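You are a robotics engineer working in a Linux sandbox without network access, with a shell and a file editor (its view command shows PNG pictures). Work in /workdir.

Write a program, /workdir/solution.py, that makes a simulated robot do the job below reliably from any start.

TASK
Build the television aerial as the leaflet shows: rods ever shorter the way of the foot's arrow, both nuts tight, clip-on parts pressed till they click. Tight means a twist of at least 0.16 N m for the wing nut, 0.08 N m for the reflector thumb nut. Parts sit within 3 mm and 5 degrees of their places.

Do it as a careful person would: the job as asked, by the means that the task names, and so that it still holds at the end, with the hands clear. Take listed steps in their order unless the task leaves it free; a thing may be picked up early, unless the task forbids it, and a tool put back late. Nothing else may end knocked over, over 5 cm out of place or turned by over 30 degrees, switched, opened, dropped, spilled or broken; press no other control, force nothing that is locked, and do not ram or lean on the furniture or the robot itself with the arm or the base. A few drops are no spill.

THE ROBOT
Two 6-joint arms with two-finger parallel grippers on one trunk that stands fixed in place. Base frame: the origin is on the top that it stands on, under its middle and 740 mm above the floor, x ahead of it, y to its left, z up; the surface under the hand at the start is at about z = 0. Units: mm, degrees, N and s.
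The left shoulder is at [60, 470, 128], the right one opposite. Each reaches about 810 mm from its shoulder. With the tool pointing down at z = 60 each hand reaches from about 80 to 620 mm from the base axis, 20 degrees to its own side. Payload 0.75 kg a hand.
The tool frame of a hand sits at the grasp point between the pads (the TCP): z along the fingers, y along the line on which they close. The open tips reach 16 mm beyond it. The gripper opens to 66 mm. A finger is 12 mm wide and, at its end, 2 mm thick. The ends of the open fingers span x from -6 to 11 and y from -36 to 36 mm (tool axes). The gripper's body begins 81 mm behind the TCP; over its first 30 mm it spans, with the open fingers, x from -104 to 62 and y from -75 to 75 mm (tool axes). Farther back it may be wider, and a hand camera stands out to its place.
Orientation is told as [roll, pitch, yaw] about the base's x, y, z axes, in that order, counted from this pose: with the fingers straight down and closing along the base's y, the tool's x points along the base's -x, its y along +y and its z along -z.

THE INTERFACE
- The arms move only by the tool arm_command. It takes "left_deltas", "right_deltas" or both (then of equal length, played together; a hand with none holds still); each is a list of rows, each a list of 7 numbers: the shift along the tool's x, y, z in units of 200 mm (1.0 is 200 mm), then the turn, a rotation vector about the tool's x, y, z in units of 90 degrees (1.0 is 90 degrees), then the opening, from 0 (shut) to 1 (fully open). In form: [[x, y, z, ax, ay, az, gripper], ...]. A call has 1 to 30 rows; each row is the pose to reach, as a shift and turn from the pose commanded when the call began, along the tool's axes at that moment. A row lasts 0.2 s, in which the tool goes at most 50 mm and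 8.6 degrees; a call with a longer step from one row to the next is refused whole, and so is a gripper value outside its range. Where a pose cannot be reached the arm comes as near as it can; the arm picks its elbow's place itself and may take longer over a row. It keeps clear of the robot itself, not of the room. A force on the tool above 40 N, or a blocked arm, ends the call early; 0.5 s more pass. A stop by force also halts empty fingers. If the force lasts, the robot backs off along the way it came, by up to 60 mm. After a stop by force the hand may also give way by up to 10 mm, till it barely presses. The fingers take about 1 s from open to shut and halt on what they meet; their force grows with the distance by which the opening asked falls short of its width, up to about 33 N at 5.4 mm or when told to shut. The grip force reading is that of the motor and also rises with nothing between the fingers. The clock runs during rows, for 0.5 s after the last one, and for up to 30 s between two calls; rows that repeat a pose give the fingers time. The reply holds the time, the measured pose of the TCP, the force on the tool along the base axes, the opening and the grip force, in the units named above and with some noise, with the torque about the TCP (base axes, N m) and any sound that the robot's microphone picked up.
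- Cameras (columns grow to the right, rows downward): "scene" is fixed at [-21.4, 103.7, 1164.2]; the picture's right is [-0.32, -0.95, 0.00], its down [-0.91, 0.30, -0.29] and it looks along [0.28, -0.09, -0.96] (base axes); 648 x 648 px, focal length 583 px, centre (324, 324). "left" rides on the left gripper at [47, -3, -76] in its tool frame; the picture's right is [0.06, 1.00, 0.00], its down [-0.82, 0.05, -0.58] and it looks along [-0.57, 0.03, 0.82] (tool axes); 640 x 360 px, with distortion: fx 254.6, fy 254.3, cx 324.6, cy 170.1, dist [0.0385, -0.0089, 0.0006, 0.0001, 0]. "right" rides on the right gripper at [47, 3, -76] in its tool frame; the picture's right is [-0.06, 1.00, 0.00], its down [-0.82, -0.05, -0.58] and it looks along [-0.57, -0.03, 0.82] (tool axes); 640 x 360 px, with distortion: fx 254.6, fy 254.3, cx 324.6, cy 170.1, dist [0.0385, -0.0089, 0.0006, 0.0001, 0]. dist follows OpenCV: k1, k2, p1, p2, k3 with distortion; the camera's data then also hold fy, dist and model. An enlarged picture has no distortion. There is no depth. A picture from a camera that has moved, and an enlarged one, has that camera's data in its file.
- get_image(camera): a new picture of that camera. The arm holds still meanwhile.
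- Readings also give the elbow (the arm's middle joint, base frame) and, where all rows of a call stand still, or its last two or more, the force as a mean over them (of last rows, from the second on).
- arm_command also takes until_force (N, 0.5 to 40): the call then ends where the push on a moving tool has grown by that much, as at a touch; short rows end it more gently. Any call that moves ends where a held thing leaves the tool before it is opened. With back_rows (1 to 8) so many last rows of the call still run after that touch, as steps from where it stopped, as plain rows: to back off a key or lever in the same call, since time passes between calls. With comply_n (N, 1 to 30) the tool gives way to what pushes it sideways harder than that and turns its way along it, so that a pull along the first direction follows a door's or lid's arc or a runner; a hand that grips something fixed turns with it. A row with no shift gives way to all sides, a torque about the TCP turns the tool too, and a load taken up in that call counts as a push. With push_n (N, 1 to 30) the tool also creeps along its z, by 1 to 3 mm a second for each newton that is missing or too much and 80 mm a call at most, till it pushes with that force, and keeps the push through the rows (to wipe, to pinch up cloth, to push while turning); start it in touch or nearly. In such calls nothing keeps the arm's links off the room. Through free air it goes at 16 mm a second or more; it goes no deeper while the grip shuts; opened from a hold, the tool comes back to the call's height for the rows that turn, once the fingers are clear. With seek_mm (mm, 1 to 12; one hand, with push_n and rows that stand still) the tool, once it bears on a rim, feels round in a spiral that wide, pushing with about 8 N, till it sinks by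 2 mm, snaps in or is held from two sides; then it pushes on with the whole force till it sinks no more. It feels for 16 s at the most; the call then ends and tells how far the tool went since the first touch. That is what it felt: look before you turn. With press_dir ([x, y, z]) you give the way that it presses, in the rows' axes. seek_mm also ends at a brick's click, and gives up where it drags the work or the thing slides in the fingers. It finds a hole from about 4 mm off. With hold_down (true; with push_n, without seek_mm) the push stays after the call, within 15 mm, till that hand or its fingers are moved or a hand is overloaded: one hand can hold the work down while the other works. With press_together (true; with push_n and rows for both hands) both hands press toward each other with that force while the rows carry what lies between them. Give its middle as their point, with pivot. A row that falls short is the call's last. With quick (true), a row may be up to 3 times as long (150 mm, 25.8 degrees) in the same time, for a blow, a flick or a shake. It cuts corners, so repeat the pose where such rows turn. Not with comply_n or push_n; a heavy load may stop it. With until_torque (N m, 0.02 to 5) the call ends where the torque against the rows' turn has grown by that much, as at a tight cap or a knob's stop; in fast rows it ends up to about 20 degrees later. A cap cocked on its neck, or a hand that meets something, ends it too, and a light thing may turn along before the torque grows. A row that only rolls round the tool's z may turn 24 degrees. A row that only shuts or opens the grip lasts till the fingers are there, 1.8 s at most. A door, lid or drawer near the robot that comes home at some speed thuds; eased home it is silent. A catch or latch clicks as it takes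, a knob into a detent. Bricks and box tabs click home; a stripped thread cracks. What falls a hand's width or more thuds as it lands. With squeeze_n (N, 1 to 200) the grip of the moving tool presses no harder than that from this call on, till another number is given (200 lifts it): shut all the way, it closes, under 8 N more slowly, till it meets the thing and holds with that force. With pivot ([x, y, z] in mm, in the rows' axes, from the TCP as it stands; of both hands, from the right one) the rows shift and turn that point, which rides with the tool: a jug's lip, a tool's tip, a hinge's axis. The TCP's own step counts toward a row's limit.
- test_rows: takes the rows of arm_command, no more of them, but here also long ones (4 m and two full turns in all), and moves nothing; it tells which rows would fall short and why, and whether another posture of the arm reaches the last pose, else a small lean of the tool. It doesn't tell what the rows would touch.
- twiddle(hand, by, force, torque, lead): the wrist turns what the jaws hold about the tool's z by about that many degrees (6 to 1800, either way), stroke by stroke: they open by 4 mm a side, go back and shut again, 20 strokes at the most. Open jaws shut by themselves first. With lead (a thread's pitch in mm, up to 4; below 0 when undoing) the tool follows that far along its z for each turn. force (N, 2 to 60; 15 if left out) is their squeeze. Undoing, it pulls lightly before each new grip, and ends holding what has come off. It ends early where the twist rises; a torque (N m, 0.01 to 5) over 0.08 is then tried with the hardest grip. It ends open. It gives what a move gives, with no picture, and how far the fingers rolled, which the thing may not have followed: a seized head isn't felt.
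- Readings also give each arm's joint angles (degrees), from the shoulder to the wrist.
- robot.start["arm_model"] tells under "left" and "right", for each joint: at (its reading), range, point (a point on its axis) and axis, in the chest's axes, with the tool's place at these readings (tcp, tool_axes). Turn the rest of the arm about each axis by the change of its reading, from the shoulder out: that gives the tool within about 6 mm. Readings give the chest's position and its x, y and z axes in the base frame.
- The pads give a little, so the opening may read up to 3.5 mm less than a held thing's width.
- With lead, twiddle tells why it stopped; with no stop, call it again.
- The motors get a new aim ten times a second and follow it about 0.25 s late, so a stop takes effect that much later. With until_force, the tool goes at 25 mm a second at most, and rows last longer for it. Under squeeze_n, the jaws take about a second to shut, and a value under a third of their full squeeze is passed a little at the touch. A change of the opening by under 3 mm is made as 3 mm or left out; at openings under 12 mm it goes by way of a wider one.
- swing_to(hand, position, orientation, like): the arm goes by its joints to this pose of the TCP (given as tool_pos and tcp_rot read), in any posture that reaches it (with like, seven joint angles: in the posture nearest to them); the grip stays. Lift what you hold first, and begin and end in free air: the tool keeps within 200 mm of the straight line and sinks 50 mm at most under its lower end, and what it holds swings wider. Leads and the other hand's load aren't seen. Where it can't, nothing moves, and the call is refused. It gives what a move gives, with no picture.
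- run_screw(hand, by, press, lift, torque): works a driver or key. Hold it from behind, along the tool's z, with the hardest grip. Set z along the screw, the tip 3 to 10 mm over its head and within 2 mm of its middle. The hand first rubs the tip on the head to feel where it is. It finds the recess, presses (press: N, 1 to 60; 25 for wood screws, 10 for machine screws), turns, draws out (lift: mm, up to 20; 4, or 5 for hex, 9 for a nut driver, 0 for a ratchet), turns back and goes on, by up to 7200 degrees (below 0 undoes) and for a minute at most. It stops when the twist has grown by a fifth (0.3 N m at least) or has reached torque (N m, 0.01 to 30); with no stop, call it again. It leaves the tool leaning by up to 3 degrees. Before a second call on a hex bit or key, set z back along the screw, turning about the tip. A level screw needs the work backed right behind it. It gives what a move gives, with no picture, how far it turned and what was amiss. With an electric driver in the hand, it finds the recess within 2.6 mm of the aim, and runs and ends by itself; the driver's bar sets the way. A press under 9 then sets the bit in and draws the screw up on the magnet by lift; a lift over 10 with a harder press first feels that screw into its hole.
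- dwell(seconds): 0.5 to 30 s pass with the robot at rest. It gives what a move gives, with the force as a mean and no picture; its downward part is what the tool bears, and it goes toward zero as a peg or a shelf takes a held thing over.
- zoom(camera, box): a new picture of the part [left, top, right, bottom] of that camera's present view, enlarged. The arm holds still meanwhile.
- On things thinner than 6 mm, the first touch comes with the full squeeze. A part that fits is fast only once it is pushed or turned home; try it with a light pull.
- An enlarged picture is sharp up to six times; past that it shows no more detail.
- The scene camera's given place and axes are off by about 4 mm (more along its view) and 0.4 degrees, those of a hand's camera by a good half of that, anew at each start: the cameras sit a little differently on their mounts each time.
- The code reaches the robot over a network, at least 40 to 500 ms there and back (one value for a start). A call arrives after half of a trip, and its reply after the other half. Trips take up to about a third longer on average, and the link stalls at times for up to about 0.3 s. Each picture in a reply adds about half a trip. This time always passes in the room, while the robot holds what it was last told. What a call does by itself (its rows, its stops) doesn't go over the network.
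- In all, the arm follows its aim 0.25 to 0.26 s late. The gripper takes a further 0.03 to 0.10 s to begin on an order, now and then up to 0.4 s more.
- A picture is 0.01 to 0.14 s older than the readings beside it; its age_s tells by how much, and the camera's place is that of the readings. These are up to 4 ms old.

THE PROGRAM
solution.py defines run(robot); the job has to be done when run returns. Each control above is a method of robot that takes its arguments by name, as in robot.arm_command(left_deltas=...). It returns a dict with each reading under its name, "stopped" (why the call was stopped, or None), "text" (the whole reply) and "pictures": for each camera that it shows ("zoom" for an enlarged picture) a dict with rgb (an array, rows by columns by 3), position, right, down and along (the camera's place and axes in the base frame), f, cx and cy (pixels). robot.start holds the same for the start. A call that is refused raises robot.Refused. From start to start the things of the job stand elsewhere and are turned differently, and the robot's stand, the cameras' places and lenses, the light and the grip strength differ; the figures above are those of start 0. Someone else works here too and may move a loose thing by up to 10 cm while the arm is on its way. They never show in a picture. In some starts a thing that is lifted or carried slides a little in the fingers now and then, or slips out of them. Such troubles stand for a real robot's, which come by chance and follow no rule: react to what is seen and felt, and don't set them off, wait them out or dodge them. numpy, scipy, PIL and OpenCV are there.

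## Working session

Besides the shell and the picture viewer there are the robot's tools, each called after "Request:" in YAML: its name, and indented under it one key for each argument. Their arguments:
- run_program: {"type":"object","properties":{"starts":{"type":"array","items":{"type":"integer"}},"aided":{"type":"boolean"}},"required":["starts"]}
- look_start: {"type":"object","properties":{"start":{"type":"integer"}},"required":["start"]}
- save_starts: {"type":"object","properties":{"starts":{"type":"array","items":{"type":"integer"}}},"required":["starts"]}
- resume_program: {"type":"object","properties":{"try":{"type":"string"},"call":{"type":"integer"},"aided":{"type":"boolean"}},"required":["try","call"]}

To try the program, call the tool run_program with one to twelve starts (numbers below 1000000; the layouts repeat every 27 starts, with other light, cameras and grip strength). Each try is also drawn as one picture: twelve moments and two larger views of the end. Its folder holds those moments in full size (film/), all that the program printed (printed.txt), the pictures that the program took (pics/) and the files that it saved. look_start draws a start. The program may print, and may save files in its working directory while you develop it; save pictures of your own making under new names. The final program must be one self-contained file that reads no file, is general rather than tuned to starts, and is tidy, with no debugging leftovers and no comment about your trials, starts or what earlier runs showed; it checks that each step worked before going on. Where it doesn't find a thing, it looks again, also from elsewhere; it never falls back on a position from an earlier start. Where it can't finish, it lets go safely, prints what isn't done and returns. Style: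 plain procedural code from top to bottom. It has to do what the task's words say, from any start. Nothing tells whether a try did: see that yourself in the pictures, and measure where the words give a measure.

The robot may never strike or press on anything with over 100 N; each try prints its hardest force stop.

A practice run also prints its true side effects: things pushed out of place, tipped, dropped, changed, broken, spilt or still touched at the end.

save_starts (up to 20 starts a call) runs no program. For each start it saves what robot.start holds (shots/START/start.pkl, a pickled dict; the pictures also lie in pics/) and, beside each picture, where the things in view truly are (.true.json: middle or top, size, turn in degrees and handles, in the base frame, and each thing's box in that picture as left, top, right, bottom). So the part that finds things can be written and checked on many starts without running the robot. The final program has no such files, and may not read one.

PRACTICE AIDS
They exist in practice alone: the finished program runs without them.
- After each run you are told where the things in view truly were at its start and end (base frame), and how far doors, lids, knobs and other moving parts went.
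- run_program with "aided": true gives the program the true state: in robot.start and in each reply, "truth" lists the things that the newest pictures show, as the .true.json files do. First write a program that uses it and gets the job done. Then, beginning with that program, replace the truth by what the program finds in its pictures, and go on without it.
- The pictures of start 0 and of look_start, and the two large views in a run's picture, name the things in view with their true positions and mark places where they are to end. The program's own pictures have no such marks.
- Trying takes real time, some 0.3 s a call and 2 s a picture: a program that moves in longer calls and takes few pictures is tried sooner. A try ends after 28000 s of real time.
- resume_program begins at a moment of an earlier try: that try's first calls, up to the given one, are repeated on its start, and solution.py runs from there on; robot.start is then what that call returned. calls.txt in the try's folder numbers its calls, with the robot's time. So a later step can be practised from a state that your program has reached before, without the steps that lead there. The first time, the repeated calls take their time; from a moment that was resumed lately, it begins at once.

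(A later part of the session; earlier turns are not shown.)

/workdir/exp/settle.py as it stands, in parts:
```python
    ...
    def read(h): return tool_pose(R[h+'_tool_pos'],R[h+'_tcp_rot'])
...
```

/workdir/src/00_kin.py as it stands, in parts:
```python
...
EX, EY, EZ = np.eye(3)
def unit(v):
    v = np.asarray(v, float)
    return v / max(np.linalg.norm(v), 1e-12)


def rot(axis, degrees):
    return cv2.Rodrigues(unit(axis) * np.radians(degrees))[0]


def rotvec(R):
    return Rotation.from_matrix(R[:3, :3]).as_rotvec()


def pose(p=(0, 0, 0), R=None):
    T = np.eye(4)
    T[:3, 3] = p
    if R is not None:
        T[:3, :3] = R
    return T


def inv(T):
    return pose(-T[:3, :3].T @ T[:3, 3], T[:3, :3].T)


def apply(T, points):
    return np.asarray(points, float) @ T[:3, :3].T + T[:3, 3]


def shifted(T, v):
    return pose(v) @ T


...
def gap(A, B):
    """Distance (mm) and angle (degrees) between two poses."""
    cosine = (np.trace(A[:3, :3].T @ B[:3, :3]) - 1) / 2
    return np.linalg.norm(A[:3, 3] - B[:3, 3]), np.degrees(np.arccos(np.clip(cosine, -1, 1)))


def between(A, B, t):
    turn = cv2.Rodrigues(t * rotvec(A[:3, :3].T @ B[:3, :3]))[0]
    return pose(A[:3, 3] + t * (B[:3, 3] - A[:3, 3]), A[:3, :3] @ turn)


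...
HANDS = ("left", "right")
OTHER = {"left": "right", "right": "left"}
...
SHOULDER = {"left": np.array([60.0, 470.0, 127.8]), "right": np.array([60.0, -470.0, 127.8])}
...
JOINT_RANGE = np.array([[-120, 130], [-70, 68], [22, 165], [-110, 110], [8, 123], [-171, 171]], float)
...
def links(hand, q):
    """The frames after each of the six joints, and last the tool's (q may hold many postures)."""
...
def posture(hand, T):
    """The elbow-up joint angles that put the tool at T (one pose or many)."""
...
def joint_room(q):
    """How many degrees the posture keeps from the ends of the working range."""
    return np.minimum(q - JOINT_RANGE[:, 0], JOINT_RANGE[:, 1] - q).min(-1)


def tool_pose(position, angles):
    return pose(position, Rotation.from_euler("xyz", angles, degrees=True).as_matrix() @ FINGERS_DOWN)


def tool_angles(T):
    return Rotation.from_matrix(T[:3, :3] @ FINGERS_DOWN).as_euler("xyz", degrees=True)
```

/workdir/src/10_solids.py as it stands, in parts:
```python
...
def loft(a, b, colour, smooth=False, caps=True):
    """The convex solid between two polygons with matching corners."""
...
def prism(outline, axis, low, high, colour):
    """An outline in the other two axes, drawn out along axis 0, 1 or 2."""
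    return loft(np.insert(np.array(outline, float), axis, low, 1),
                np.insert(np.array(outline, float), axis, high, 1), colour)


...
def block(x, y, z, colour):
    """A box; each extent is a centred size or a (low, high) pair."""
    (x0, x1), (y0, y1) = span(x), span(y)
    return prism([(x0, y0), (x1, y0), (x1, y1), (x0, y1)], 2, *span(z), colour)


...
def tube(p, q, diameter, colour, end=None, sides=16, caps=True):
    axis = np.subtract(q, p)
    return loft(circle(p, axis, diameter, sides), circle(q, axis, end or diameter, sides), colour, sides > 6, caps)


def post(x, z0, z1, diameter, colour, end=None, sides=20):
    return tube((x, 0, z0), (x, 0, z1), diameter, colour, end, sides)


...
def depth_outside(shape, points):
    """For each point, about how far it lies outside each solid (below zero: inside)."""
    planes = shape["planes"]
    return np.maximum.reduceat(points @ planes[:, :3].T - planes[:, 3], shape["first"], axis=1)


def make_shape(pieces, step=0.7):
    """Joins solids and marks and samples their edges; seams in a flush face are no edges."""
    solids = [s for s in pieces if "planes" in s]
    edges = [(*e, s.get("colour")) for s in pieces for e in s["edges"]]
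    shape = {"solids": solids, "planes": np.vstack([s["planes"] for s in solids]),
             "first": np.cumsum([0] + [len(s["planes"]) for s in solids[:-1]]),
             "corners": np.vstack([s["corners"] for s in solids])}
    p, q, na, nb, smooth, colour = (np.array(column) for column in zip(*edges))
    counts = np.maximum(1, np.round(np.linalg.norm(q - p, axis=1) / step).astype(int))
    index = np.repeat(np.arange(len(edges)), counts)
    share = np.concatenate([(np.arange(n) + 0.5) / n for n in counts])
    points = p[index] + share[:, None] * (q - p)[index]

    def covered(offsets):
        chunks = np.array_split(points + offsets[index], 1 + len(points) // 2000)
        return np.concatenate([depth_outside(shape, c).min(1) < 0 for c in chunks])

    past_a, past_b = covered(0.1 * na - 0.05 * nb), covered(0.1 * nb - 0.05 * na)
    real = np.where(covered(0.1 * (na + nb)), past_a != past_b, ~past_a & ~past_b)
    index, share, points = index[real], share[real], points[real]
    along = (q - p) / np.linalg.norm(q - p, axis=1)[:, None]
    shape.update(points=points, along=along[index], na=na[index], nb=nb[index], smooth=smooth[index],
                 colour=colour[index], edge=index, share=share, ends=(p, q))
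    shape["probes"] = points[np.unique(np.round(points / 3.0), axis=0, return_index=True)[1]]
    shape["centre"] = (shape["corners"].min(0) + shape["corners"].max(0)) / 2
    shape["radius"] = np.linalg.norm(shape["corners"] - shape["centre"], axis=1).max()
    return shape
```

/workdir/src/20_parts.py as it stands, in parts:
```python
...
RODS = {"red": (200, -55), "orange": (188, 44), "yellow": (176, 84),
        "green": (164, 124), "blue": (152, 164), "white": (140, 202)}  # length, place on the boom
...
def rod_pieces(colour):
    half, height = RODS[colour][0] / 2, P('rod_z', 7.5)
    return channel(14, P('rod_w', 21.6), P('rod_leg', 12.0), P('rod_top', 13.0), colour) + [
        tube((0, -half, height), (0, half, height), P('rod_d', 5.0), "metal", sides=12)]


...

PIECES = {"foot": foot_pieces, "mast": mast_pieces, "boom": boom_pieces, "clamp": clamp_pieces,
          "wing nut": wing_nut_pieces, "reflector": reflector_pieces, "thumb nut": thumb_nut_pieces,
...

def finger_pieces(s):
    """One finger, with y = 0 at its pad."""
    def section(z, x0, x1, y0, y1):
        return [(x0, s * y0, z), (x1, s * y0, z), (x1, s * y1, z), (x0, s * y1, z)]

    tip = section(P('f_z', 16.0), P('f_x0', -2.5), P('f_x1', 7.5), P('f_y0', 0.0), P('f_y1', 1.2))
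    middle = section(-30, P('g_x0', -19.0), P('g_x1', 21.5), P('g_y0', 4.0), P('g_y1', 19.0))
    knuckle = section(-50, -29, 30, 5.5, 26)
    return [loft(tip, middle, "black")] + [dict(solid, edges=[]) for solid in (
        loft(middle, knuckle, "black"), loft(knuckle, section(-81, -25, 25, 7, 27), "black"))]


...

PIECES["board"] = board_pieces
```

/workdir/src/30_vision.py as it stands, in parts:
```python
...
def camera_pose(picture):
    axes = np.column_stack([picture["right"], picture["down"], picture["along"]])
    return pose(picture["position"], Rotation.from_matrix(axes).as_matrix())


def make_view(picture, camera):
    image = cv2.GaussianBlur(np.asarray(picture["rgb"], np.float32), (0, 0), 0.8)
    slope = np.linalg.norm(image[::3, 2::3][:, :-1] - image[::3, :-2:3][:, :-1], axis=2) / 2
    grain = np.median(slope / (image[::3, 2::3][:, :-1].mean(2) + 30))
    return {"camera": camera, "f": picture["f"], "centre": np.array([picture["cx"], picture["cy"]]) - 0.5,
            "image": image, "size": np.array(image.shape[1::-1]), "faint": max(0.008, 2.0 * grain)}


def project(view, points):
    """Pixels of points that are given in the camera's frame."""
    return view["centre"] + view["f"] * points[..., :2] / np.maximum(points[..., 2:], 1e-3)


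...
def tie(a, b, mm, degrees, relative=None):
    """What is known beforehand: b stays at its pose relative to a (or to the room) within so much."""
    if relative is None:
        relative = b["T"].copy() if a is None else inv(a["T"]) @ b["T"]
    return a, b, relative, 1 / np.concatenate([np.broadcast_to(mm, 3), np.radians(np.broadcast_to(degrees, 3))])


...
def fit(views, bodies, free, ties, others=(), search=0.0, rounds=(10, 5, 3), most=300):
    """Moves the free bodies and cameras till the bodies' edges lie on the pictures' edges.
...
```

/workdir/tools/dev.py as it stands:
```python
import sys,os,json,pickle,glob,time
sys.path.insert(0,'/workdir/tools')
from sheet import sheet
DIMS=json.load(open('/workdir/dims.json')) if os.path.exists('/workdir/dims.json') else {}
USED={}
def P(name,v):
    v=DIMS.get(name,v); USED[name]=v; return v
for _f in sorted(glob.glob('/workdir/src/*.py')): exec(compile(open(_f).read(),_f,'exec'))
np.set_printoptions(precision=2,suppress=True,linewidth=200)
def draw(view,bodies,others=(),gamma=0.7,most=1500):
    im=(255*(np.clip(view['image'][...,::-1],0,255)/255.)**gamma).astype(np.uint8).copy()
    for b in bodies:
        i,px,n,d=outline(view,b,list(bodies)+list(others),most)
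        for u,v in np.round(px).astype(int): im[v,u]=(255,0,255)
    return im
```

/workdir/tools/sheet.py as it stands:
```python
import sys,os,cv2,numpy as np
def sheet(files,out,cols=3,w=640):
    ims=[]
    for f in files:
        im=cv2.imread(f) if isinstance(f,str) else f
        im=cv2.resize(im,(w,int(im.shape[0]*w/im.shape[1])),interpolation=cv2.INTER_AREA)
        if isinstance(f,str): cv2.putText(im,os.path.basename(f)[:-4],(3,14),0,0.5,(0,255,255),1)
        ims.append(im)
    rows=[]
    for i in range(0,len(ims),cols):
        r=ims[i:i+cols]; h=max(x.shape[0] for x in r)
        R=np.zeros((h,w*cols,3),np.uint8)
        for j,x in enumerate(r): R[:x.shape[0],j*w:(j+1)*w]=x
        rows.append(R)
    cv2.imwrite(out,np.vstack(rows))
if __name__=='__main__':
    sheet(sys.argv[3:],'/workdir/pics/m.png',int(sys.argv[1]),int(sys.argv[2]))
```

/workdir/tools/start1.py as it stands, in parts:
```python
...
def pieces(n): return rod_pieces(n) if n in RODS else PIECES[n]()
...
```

View /workdir/pics/m.png

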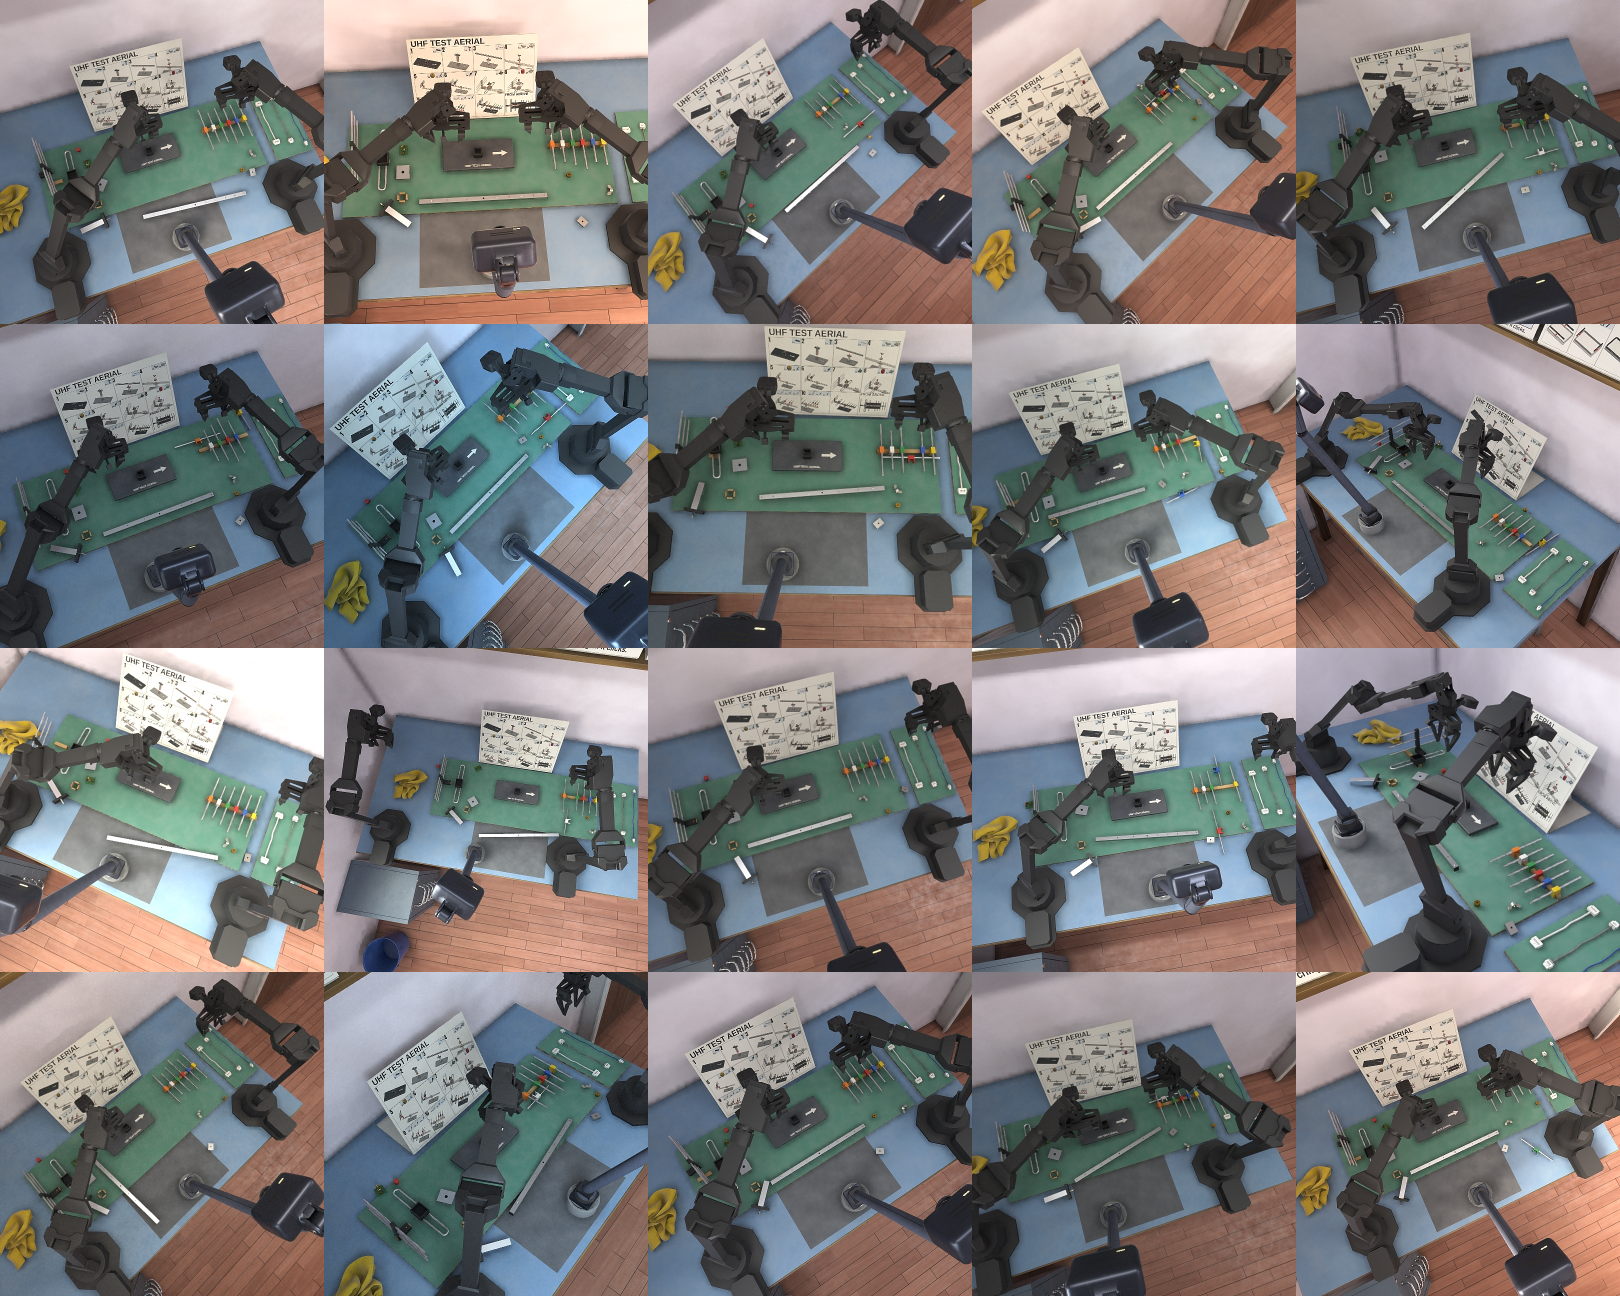

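```bash
cd /workdir && python - <<'E'
s=open('src/10_solids.py').read()
a=s.index('    shape["probes"]')
s=s[:a]+'''    shape["probes"] = points[np.unique(np.round(points / 3.0), axis=0, return_index=True)[1]]
    shape["low"], shape["high"] = shape["corners"].min(0), shape["corners"].max(0)
    shape["centre"] = (shape["low"] + shape["high"]) / 2
    shape["radius"] = np.linalg.norm(shape["corners"] - shape["centre"], axis=1).max()
    return shape
'''
open('src/10_solids.py','w').write(s)
s=open('src/20_parts.py').read()
a=s.index('PIECES = {'); b=s.index('def finger_pieces')
s=s[:a]+s[b:]
s=s.replace('''

PIECES["board"] = board_pieces
''','''

PIECES = {"board": board_pieces, "foot": foot_pieces, "mast": mast_pieces, "boom": boom_pieces, "clamp": clamp_pieces,
          "wing nut": wing_nut_pieces, "reflector": reflector_pieces, "thumb nut": thumb_nut_pieces,
          "dipole": dipole_pieces, "balun": balun_pieces, "lid": lid_pieces, "cap": cap_pieces}
SHAPES = {name: make_shape(pieces(), 2.0 if name == "board" else 0.7) for name, pieces in PIECES.items()}
SHAPES.update({colour: make_shape(rod_pieces(colour)) for colour in RODS})
''')
s=s.replace('''    return [loft(tip, middle, "black")] + [dict(solid, edges=[]) for solid in (
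        loft(middle, knuckle, "black"), loft(knuckle, section(-81, -25, 25, 7, 27), "black"))]
''','''    return [loft(tip, middle, "black"), loft(middle, knuckle, "black"),
            loft(knuckle, section(-81, -25, 25, 7, 27), "black")]
''')
open('src/20_parts.py','w').write(s)
E
cat > src/40_space.py <<'E'


# ---------------------------------------------------------------- the room, and what would touch what

WORLD = {}                             # name -> body, for all that stands on the bench
ARM = {hand: {} for hand in HANDS}     # what is known of each arm
FINGERS = {s: make_shape(finger_pieces(s)) for s in (1, -1)}
FINGERTIPS = {s: make_shape(finger_pieces(s)[:1]) for s in (1, -1)}
PALM = make_shape([block(46, 152, (-108, -70), "black"), block((20, 57), 26, (-88, -66), "black"),
                   block((-105, -20), 54, (-132, -90), "black"), block(66, 66, (-215, -105), "black")], 5.0)
UPPER_LINK = make_shape([tube((0, 0, 60), (0, 0, 300), 84, "black", sides=8),
                         tube((-20, 0, 300), (100, 0, 300), 100, "black", sides=8)], 15.0)
LOWER_LINK = make_shape([tube((0, 0, 0), (0, 0, 240), 76, "black", sides=8)], 10.0)
ARM_BASE = make_shape([post(0, 0, 14, 220, "black", sides=8), post(0, 14, 80, 144, "black", sides=8),
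                       post(0, 80, 165, 130, "black", sides=8), block((-195, -60), 105, (0, 78), "black")], 5.0)
TRUNK = make_shape([post(0, 0, 55, 115, "black", sides=8), post(0, 55, 900, 60, "black", sides=8)], 10.0)
LEAFLET = make_shape([prism([(184, 0), (326, 262), (350, 262), (370, 0)], 0, -225, 235, "white")], 10.0)


def body_at(T, shape, **more):
    return {"T": T, "shape": shape, **more}


def fixtures():
    """What stands in the way besides the kit; the leaflet leans behind the board."""
    out = [body_at(pose(), TRUNK)] + [body_at(pose(SHOULDER[hand] * [1, 1, 0]), ARM_BASE) for hand in HANDS]
    return out + ([body_at(WORLD["board"]["T"], LEAFLET)] if "board" in WORLD else [])


def finger_bodies(T, width, shapes=FINGERS):
    return [body_at(T @ pose(EY * s * width / 2), shape) for s, shape in shapes.items()]


def link_bodies(hand, q):
    frames = links(hand, q)
    return [body_at(frames[1], UPPER_LINK), body_at(frames[2], LOWER_LINK)]


def arm_bodies(hand):
    """The arm as it stands now, without what it holds."""
    arm = ARM[hand]
    return finger_bodies(arm["T"], arm["width"]) + [body_at(arm["T"], PALM)] + link_bodies(hand, arm["q"])


def standing(*but):
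    """The things on the bench that no hand holds, but for the named ones."""
    held = [arm["held"] for arm in ARM.values()]
    return [body for name, body in WORLD.items() if name not in but and name not in held]


def middle(body):
    return apply(body["T"], body["shape"]["centre"])


def lowest(body):
    return (body["shape"]["corners"] @ body["T"][2, :3]).min() + body["T"][2, 3]


def clearance(movers, obstacles, enough):
    """The least gap between the two lists of bodies (below zero: overlap), told up to enough."""
    least = enough
    if not obstacles:
        return least
    centres = np.array([middle(b) for b in obstacles])
    radii = np.array([b["shape"]["radius"] for b in obstacles])
    for mover in movers:
        apart = np.linalg.norm(centres - middle(mover), axis=1) - radii - mover["shape"]["radius"]
        for i in np.flatnonzero(apart < enough):
            for a, b in ((mover, obstacles[i]), (obstacles[i], mover)):
                shape, reach = b["shape"], max(least, 0)
                points = apply(inv(b["T"]) @ a["T"], a["shape"]["probes"])
                points = points[np.all((points > shape["low"] - reach) & (points < shape["high"] + reach), 1)]
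                if len(points):
                    least = min(least, depth_outside(shape, points).min())
    return least


def hand_fits(hand, T, width, obstacles, margin, bulk=None):
    """Whether the fingers at T keep the margin, and the rest of the arm a wider one."""
    bulk = margin + 6 if bulk is None else bulk
    q = joints_for(hand, T)
    fingers, palm, (upper, lower) = finger_bodies(T, width), body_at(T, PALM), link_bodies(hand, q)
    return (joint_room(q) > 0 and min(map(lowest, fingers)) > min(margin, 0.8) and lowest(palm) > bulk
            and clearance(fingers, obstacles, margin) >= margin and clearance([palm], obstacles, bulk) >= bulk
            and clearance([upper, lower], [b for b in obstacles if b["shape"] is not ARM_BASE], bulk) >= bulk
            and (q[4] < 60 or clearance([palm], [lower], 5) >= 5) and (q[2] < 130 or clearance([palm], [upper], 5) >= 5))
E
cat > src/50_arm.py <<'E'


# ---------------------------------------------------------------- moving the arms
# Poses are true ones in the room; joint angles are as the motors read them.

RIG = {}
FULL_WIDTH = 66.0
STICKING = np.array([0.15, 0.55, 0.35, 0.1, 0.1, 0.15])       # degrees by which friction holds each joint back
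STIFFNESS = np.array([43.0, 265.0, 227.0, 10.0, 37.0, 10.4])  # N m per radian
MODEL_SPREAD = np.array([3.0] * 6 + [0.5] * 3 + [8, 8, 2, 0.2, 0.2, 0.2] + [2, 2, 2, 0.3, 0.3, 0.3])


class Trouble(Exception):
    """A step has not worked."""


def small_pose(six):
    return pose(six[:3], cv2.Rodrigues(np.radians(six[3:]))[0])


def joint_errors(model, q):
    """What the joints truly stand at beyond their readings: a fixed part, and a droop under the arm's weight."""
    upper, fore = np.sin(np.radians(q[..., 1] + 11)), np.sin(np.radians(q[..., 1] + q[..., 2]))
    tool, none = np.sin(np.radians(q[..., 1] + q[..., 2] + q[..., 4])), np.zeros_like(upper)
    droop = [none, model[6] * (0.6 * upper + 0.4 * fore), model[7] * fore, none, model[8] * tool, none]
    return model[:6] + np.stack(droop, -1)


def modelled_pose(hand, q, model):
    return small_pose(model[9:15]) @ links(hand, q + joint_errors(model, q))[-1] @ small_pose(model[15:])


def pose_for(hand, q):
    return ARM[hand]["trim"] @ modelled_pose(hand, q, ARM[hand]["model"])


def joints_for(hand, T):
    model = ARM[hand]["model"]
    q = posture(hand, inv(ARM[hand]["trim"] @ small_pose(model[9:15])) @ T @ inv(small_pose(model[15:])))
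    return q - joint_errors(model, q - joint_errors(model, q))


def update_pose(hand):
    arm = ARM[hand]
    arm["T"] = pose_for(hand, arm["q"])
    if arm["held"]:
        WORLD[arm["held"]]["T"] = arm["T"] @ arm["grip"]


def take_readings(reply):
    RIG["reply"] = reply
    for hand, arm in ARM.items():
        arm["q"] = posture(hand, tool_pose(reply[hand + "_tool_pos"], reply[hand + "_tcp_rot"]))
        arm["width"] = reply[hand + "_grip_width"]
        arm["force"] = np.array(reply.get(hand + "_mean force", reply[hand + "_wrist_force"]))
        arm["torque"] = np.array(reply[hand + "_ft_torque"])
        update_pose(hand)
    return reply


def connect(robot):
    RIG["robot"] = robot
    for hand, arm in ARM.items():
        arm.update(model=np.zeros(len(MODEL_SPREAD)), trim=np.eye(4), held=None, opening=FULL_WIDTH, known=False,
                   bias=np.array([0, 0.55, 0.5, 0, 0.1, 0]), way=np.zeros(6), samples=[])
    take_readings(robot.start)
    for hand, arm in ARM.items():
        arm.update(goal=arm["q"], sent=arm["q"] - arm["bias"])
        arm["mount"] = inv(arm["T"]) @ camera_pose(robot.start["pictures"][hand])


def play(hand, commands, **options):
    """Sends joint commands as rows of tool poses, with rows in between where a step is too long."""
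    arm = ARM[hand]
    while len(commands):
        start, rows = links(hand, arm["sent"])[-1], []
        q, T = arm["sent"], start
        while len(commands) and len(rows) < 30:
            mm, degrees = gap(T, links(hand, commands[0])[-1])
            only_roll = np.allclose(q[:5], commands[0][:5])
            parts = int(max(mm / 40, degrees / (22 if only_roll else 7.5))) + 1
            q = q + (commands[0] - q) / parts
            commands = commands[1:] if parts == 1 else commands
            T = links(hand, q)[-1]
            step = inv(start) @ T
            rows.append([*(step[:3, 3] / 200), *(rotvec(step) / (np.pi / 2)), arm["opening"] / FULL_WIDTH])
            if gap(start, T)[1] > 150:
                break
        reply = take_readings(RIG["robot"].arm_command(**{hand + "_deltas": rows}, **options))
        arm["sent"] = q
        if reply["stopped"]:
            arm.update(goal=arm["q"], sent=arm["q"] - arm["bias"], way=np.zeros(6), known=False)
            raise Trouble(f"the {hand} arm was stopped: {reply['stopped']}")


def follow(hand, postures, rest=1):
    """Leads the joints through the postures, each a little ahead by what friction holds back."""
    arm, commands = ARM[hand], []
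    turned = arm["goal"]
    for q in postures:
        moved = np.abs(q - turned) > 0.1
        arm["way"], turned = np.where(moved, np.sign(q - turned), arm["way"]), np.where(moved, q, turned)
        commands.append(q - arm["bias"] + STICKING * arm["way"])
    arm["goal"] = postures[-1]
    play(hand, commands + commands[-1:] * rest)


def line_postures(hand, start, end, pace):
    mm, degrees = gap(start, end)
    count = int(max(mm, 4 * degrees) / pace) + 1
    return list(joints_for(hand, np.array([between(start, end, (i + 1) / count) for i in range(count)])))


def move(hand, T, pace=8.0, rest=1):
    """Goes to T in a straight line, at pace mm a row."""
    postures = line_postures(hand, pose_for(hand, ARM[hand]["goal"]), T, pace)
    if joint_room(np.array(postures)).min() < -4:
        raise Trouble(f"the {hand} arm does not reach that far")
    follow(hand, postures, rest)


def settle(hand, T, across=0.45, along=1.2, point=(0, 0, 12), axis=EZ, tries=10):
    """Works the tool onto T, till the point (tool frame) is within so many mm across and along the axis."""
    arm, q = ARM[hand], joints_for(hand, T)
    if np.abs(q - arm["goal"]).max() > 0.02:
        move(hand, T, 4.0)
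    for _ in range(tries):
        miss = apply(T, point) - apply(arm["T"], point)
        aside = miss - axis * (miss @ axis)
        if np.linalg.norm(aside) < across and abs(miss @ axis) < along and gap(T, arm["T"])[1] < 0.8:
            return True
        rough = abs(miss @ axis) >= along or gap(T, arm["T"])[1] >= 0.8
        error = (q if rough else joints_for(hand, shifted(arm["T"], aside))) - arm["q"]
        if np.abs(error).max() > 3:
            return False
        back = rough & (np.abs(error) > 0.15) & (np.sign(error) != arm["way"])
        arm["way"] = np.where(back, np.sign(error), arm["way"])
        arm["bias"] = np.clip(arm["bias"] - np.where(back, 0, 0.8 * error), -2, 2.5)
        follow(hand, [q])
    return False


def set_fingers(hand, width, **options):
    arm = ARM[hand]
    arm["opening"] = float(np.clip(width, 0, FULL_WIDTH))
    play(hand, [arm["sent"]] * 2, **options)


def regain_command(hand):
    """After a stop, the pose that the arm is told to hold is unknown: tells it one anew, in free air."""
    arm = ARM[hand]
    q = arm["q"] - arm["bias"]
    T = links(hand, q)[-1]
    try:
        reply = take_readings(RIG["robot"].swing_to(hand=hand, position=T[:3, 3].tolist(), like=np.insert(q, 2, 0).tolist(),
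                                                    orientation=tool_angles(T).tolist()))
    except RIG["robot"].Refused:
        return
    arm.update(goal=arm["q"], sent=q, way=np.zeros(6), known=not reply["stopped"])


def joint_line(hand, a, b, spacing):
    """Postures from a to b, so close that no part of the hand or its load goes further than spacing."""
    arm = ARM[hand]
    lever = max(110, WORLD[arm["held"]]["shape"]["radius"]) if arm["held"] else 110
    poses = links(hand, np.linspace(a, b, 5))[-1]
    length = sum(mm + lever * np.radians(degrees) for mm, degrees in map(gap, poses, poses[1:]))
    return np.linspace(a, b, int(length / spacing) + 2)[1:]


def others_arm(hand):
    other = ARM[OTHER[hand]]
    return arm_bodies(OTHER[hand]) + ([WORLD[other["held"]]] if other["held"] else [])


def route_is_free(hand, route, margin):
    """Whether the arm and its load keep the margin all the way; near both ends less will do."""
    arm = ARM[hand]
    obstacles, other = standing() + fixtures(), others_arm(hand)
    qs = np.vstack([joint_line(hand, a, b, 14) for a, b in zip(route, route[1:])])
    poses = pose_for(hand, qs)
    for i in np.argsort(np.arange(len(qs)) * 0.618 % 1):
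        T, from_end = poses[i], 14 * min(i + 1, len(qs) - 1 - i)
        room = min(margin, 1 + 0.25 * from_end)
        load = [body_at(T @ arm["grip"], WORLD[arm["held"]]["shape"])] if arm["held"] else []
        mine = finger_bodies(T, arm["width"]) + [body_at(T, PALM)] + link_bodies(hand, qs[i]) + load
        if (not hand_fits(hand, T, arm["width"], obstacles, room, room) or clearance(mine, other, 2 * room) < 2 * room
                or load and (lowest(load[0]) < room or clearance(load, obstacles + mine[3:5], room) < room)):
            return False
    return True


def raised(hand, q, rise, inward):
    """The posture with the wrist higher and nearer to the shoulder, and the tool as level as it was."""
    T = links(hand, q)[-1]
    toward = unit((SHOULDER[hand] - T[:3, 3]) * [1, 1, 0])
    return np.clip(posture(hand, shifted(T, rise * EZ + inward * toward)), JOINT_RANGE[:, 0] + 1, JOINT_RANGE[:, 1] - 1)


def find_route(hand, start, end):
    detours = [(0, 0), (50, 0), (100, 30), (160, 70), (60, 100), (220, 140), (140, 200), (120, -70)]
    ends = [[[raised(hand, q, *detour)] if any(detour) else [] for detour in detours] for q in (start, end)]
    routes = [[start] + a + b + [end] for a, b in itertools.product(*ends)]
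    routes += [[start] + a + [np.r_[a[0][:5], end[5]]] + b + [end] for a, b in zip(ends[0][1:], ends[1][1:])]
    routes += [[start] + a + [np.r_[b[0][:5], start[5]]] + b + [end] for a, b in zip(ends[0][1:], ends[1][1:])]
    routes.sort(key=lambda route: np.abs(np.diff(route, axis=0))[:, :3].sum())
    for margin in (22, 10):
        for route in routes:
            if route_is_free(hand, route, margin):
                return route
    return None


def travel(hand, T):
    """Takes the hand through free air to T; the other arm makes way if it has to."""
    arm = ARM[hand]
    if not arm["known"]:
        regain_command(hand)
    arm["trim"] = np.eye(4)
    update_pose(hand)
    end = joints_for(hand, T)
    if np.abs(end - arm["goal"]).max() < 0.5:
        return
    route = find_route(hand, arm["goal"], end)
    if route is None and not resting(OTHER[hand]) and not ARM[OTHER[hand]]["held"] and not RIG.get("making way"):
        RIG["making way"] = True
        try:
            rest(OTHER[hand])
        finally:
            RIG["making way"] = False
        route = find_route(hand, arm["goal"], end)
    if route is None:
        raise Trouble(f"the {hand} arm has no free way")
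    postures = []
    for a, b in zip(route, route[1:]):
        shares = np.linspace(0, 1, len(joint_line(hand, a, b, 24 if arm["held"] else 32)) + 3)[1:]
        postures += [a + (b - a) * (0.5 - 0.5 * np.cos(np.pi * t)) for t in shares]
    follow(hand, postures, 2)
    if np.abs(arm["q"] - end).max() > 4:
        arm.update(goal=arm["q"], sent=arm["q"] - arm["bias"], known=False)
        raise Trouble(f"the {hand} arm has not arrived")
    arm["bias"] = arm["bias"] + 0.6 * (arm["q"] - end)


def rest_posture(hand):
    return np.array([-25.0, -30.0, 115.0, 0.0, 85.0, 0.0])


def resting(hand):
    return np.abs(ARM[hand]["goal"] - rest_posture(hand)).max() < 3


def rest(hand):
    if not resting(hand):
        travel(hand, modelled_pose(hand, rest_posture(hand), ARM[hand]["model"]))
E
cat > /tmp/t.py <<'E'
import sys; sys.path.insert(0,'/workdir/tools')
from dev import *
for h in HANDS:
    for q in ([-25,-30,115,0,85,0],[-60,-35,110,0,95,0]): print(h,links(h,q)[-1][:3,3],links(h,q)[2][:3,3])
print(posture('right',tool_pose([130,-630,280],[0,0,-60])),posture('left',tool_pose([130,630,280],[0,0,60])))
print({k:(len(s['points']),len(s['probes'])) for k,s in SHAPES.items()},len(PALM['probes']),len(FINGERS[1]['probes']))
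ims=[]
for s in (9,14,16,1,7,11):
    st=pickle.load(open(f'shots/{s}/start.pkl','rb')); p=st['pictures']['scene']
    class R: start=st
    connect(R)
    WORLD['board']=body_at(pose((340,{9:-70,14:-70,7:-70,11:-170}.get(s,30),0),rot(EZ,-90)),SHAPES['board'])
    v=make_view(p,{'T':camera_pose(p)}); im=p['rgb'][...,::-1].copy()
    for b in fixtures()+arm_bodies('left')+arm_bodies('right'):
        px=project(v,apply(inv(v['camera']['T'])@b['T'],np.array(b['shape']['ends']).reshape(-1,3))).reshape(2,-1,2)
        for a,c in zip(*px): cv2.line(im,tuple(np.int32(a)),tuple(np.int32(c)),(255,0,255),1)
    ims.append(im)
sheet(ims,'pics/m.png',3,600)
E
time python /tmp/t.py
```

```text
left [273.45 569.53 246.99] [-28.85 428.57 417.61]
left [160.77 644.55 288.84] [ -1.46 363.54 407.96]
right [ 273.45 -569.53  246.99] [ -28.85 -428.57  417.61]
right [ 160.77 -644.55  288.84] [  -1.46 -363.54  407.96]
[-66.37 -33.84 110.46   0.   103.38  -6.37] [-66.37 -33.84 110.46  -0.   103.38  -6.37]
{'board': (3516, 2310), 'foot': (3179, 721), 'mast': (2104, 424), 'boom': (3292, 712), 'clamp': (714, 166), 'wing nut': (648, 98), 'reflector': (13832, 2044), 'thumb nut': (672, 128), 'dipole': (7218, 1218), 'balun': (1516, 253), 'lid': (1204, 216), 'cap': (768, 140), 'red': (3620, 472), 'orange': (3428, 448), 'yellow': (3212, 424), 'green': (2996, 400), 'blue': (2804, 376), 'white': (2588, 352)} 466 233
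real	0m0.958s
user	0m0.938s
sys	0m0.179s
```

View /workdir/pics/m.png

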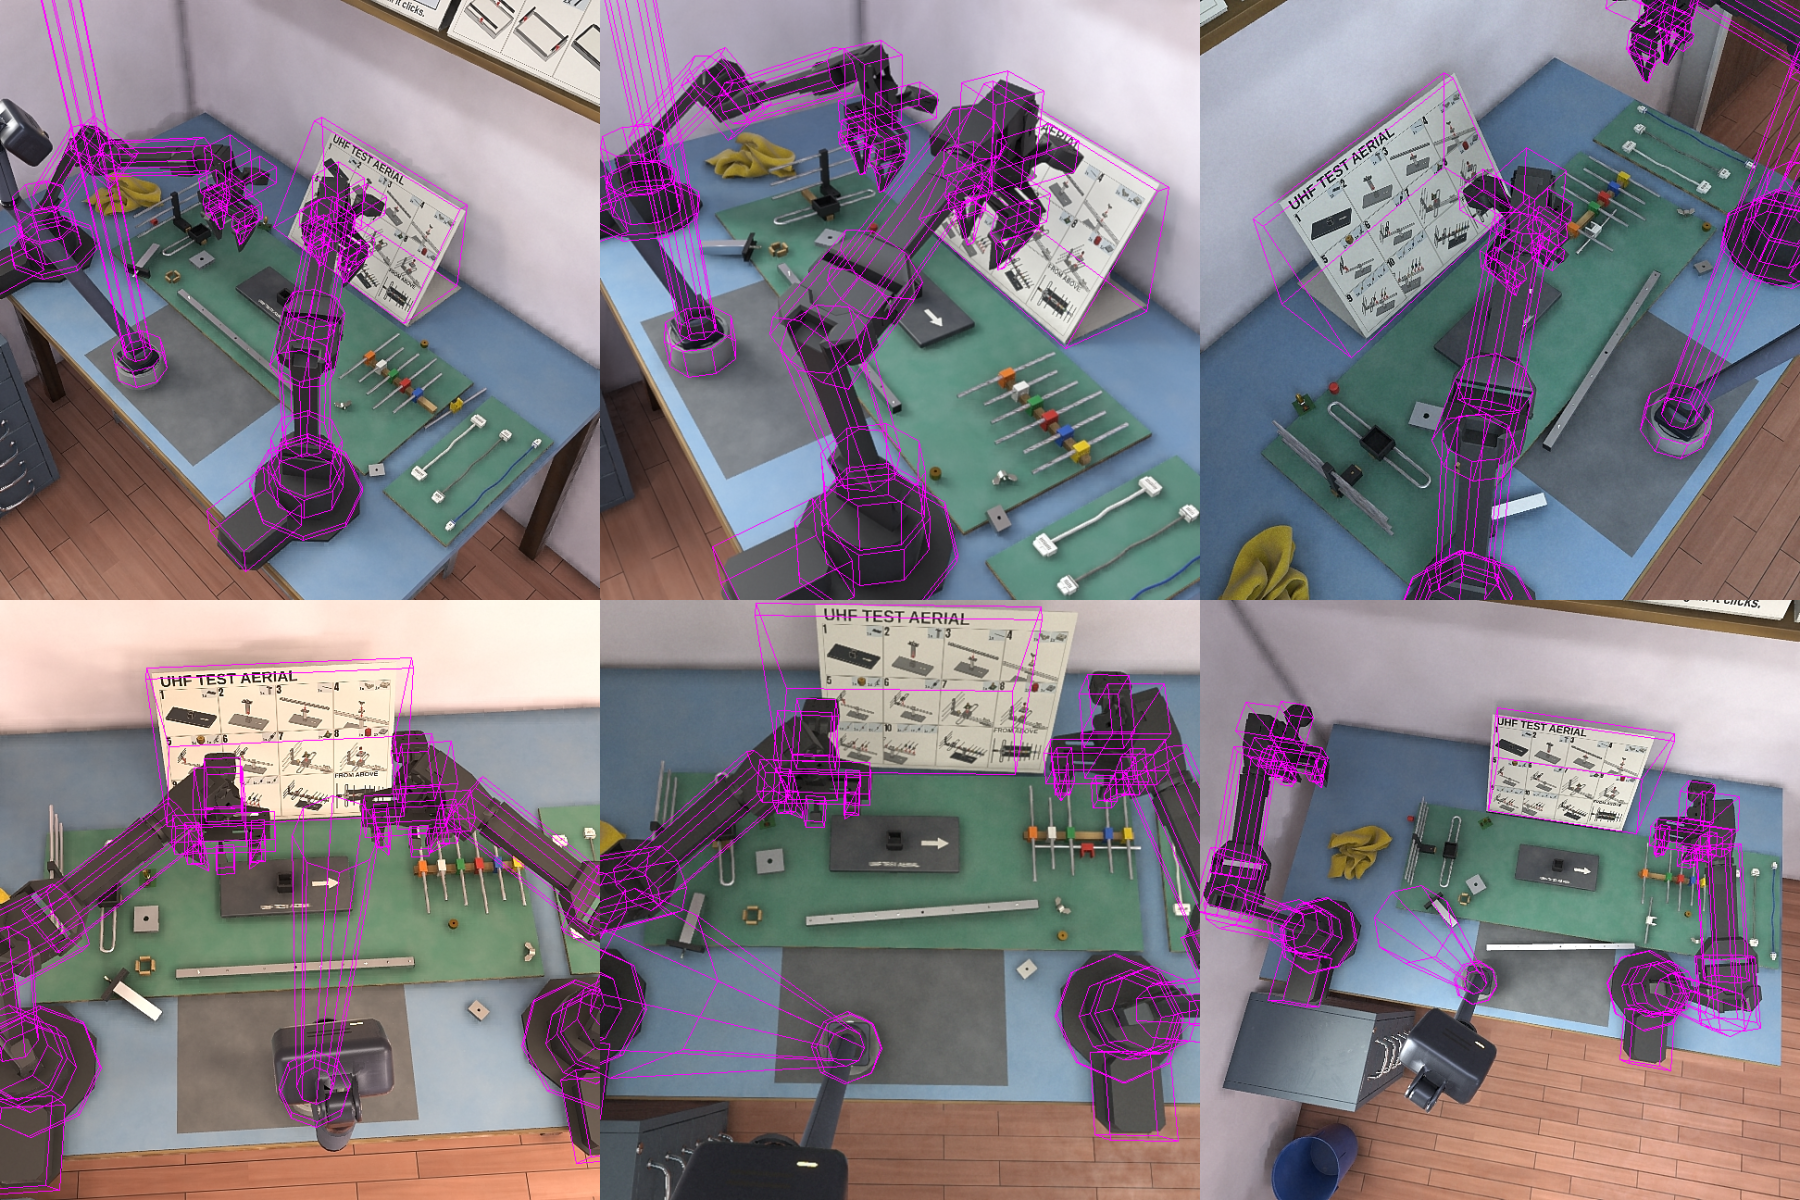

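```bash
cd /workdir && cat > /tmp/l.py <<'E'
import sys; sys.path.insert(0,'/workdir/tools')
from dev import *
def cam(s):
    p=pickle.load(open(f'shots/{s}/start.pkl','rb'))['pictures']['scene']; C=camera_pose(p)
    def at(u,v,ax,val):
        r=C[:3,:3]@np.array([(u*1.08-324)/p['f'],(v*1.08-324)/p['f'],1]); return C[:3,3]+r*(val-C[ax,3])/r[ax]
    return at
at=cam(11); print('table corners',at(135,125,2,0),at(60,378,2,0),at(585,185,2,0),'wall corner', at(125,122,0,800),at(60,15,0,800),'post',at(265,425,1,0))
at=cam(9); print('table corners',at(205,115,2,0),'wall corner',at(188,95,0,800),at(186,5,0,800),'post',at(30,170,1,0),at(80,270,1,0))
ims=[]
for s in range(20):
    p=pickle.load(open(f'shots/{s}/start.pkl','rb'))['pictures']['scene']; v=make_view(p,{'T':camera_pose(p)})
    y0={5:-70,6:-70,7:-70,9:-70,14:-70,18:-70,11:-170}.get(s,30)
    best=None
    for lean in (30,):
      for dy in (-80,-40,0,40,80):
        b=body_at(pose((533,y0+dy,0),rot(EY,lean)),make_shape([block(2,420,(0,297),'white')],3))
        fit([v],[b],[b],[tie(None,b,(30,100,3),(1,4,3))],search=40,rounds=(8,5,3,3))
        if best is None or b['matched']>best['matched']: best=b
    print(s,round(best['matched'],2),best['T'][:3,3]-[0,y0,0],np.degrees(rotvec(best['T'])))
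E
python /tmp/l.py
```

```text
table corners [743.52 605.76  -0.  ] [-84.33 604.89   0.  ] [ 765.22 -849.59   -0.  ] wall corner [800.   686.67 -77.56] [800.   683.64 342.26] post [-104.93    0.    176.92]
table corners [713.29 690.22   0.  ] wall corner [800.   900.78 -63.81] [800.   858.12 261.55] post [-118.64    0.    598.97] [-80.25   0.   349.87]
0 0.8 [532.65 -22.21  10.03] [ 0.53 27.66  0.37]
1 0.7 [523.45   2.01  10.8 ] [ 0.44 29.97  3.25]
2 0.95 [525.6  -17.41   2.96] [-0.16 31.03  2.08]
3 0.71 [542.51  72.01   8.28] [ 0.09 28.99 -1.32]
4 0.76 [510.32  32.73   8.87] [ 1.12 31.61  2.51]
5 0.93 [522.23   3.9   10.24] [ 0.17 31.23  0.95]
6 0.97 [518.91  19.32  11.56] [-0.1  30.94  0.49]
7 0.64 [529.49 -79.92   8.63] [ 0.32 30.05  0.42]
8 0.95 [524.01  29.84  13.59] [ 0.47 30.97 -2.07]
9 0.96 [516.35 -41.43  10.79] [-0.56 30.67 -1.5 ]
10 0.93 [530.6   11.15  12.4 ] [-0.2  31.32  0.06]
11 1.0 [522.63  24.3    4.68] [-0.11 30.7   0.32]
12 0.98 [515.55 -51.28   4.17] [ 0.62 31.01 -0.71]
13 0.93 [509.96 -16.69  11.9 ] [ 0.1  31.73  2.09]
14 0.78 [512.73 -29.54  18.62] [-0.62 30.44  0.36]
15 0.96 [525.18 -15.3   12.65] [ 0.22 31.08 -0.76]
16 0.97 [520.76 -27.18  15.8 ] [ 0.48 31.31 -0.97]
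17 0.93 [527.5    7.57   8.99] [-0.35 31.21  0.73]
18 0.81 [514.17  -4.18   5.8 ] [ 0.36 30.54  0.18]
19 0.98 [529.68 -18.87  11.19] [-0.15 30.99 -0.88]
```

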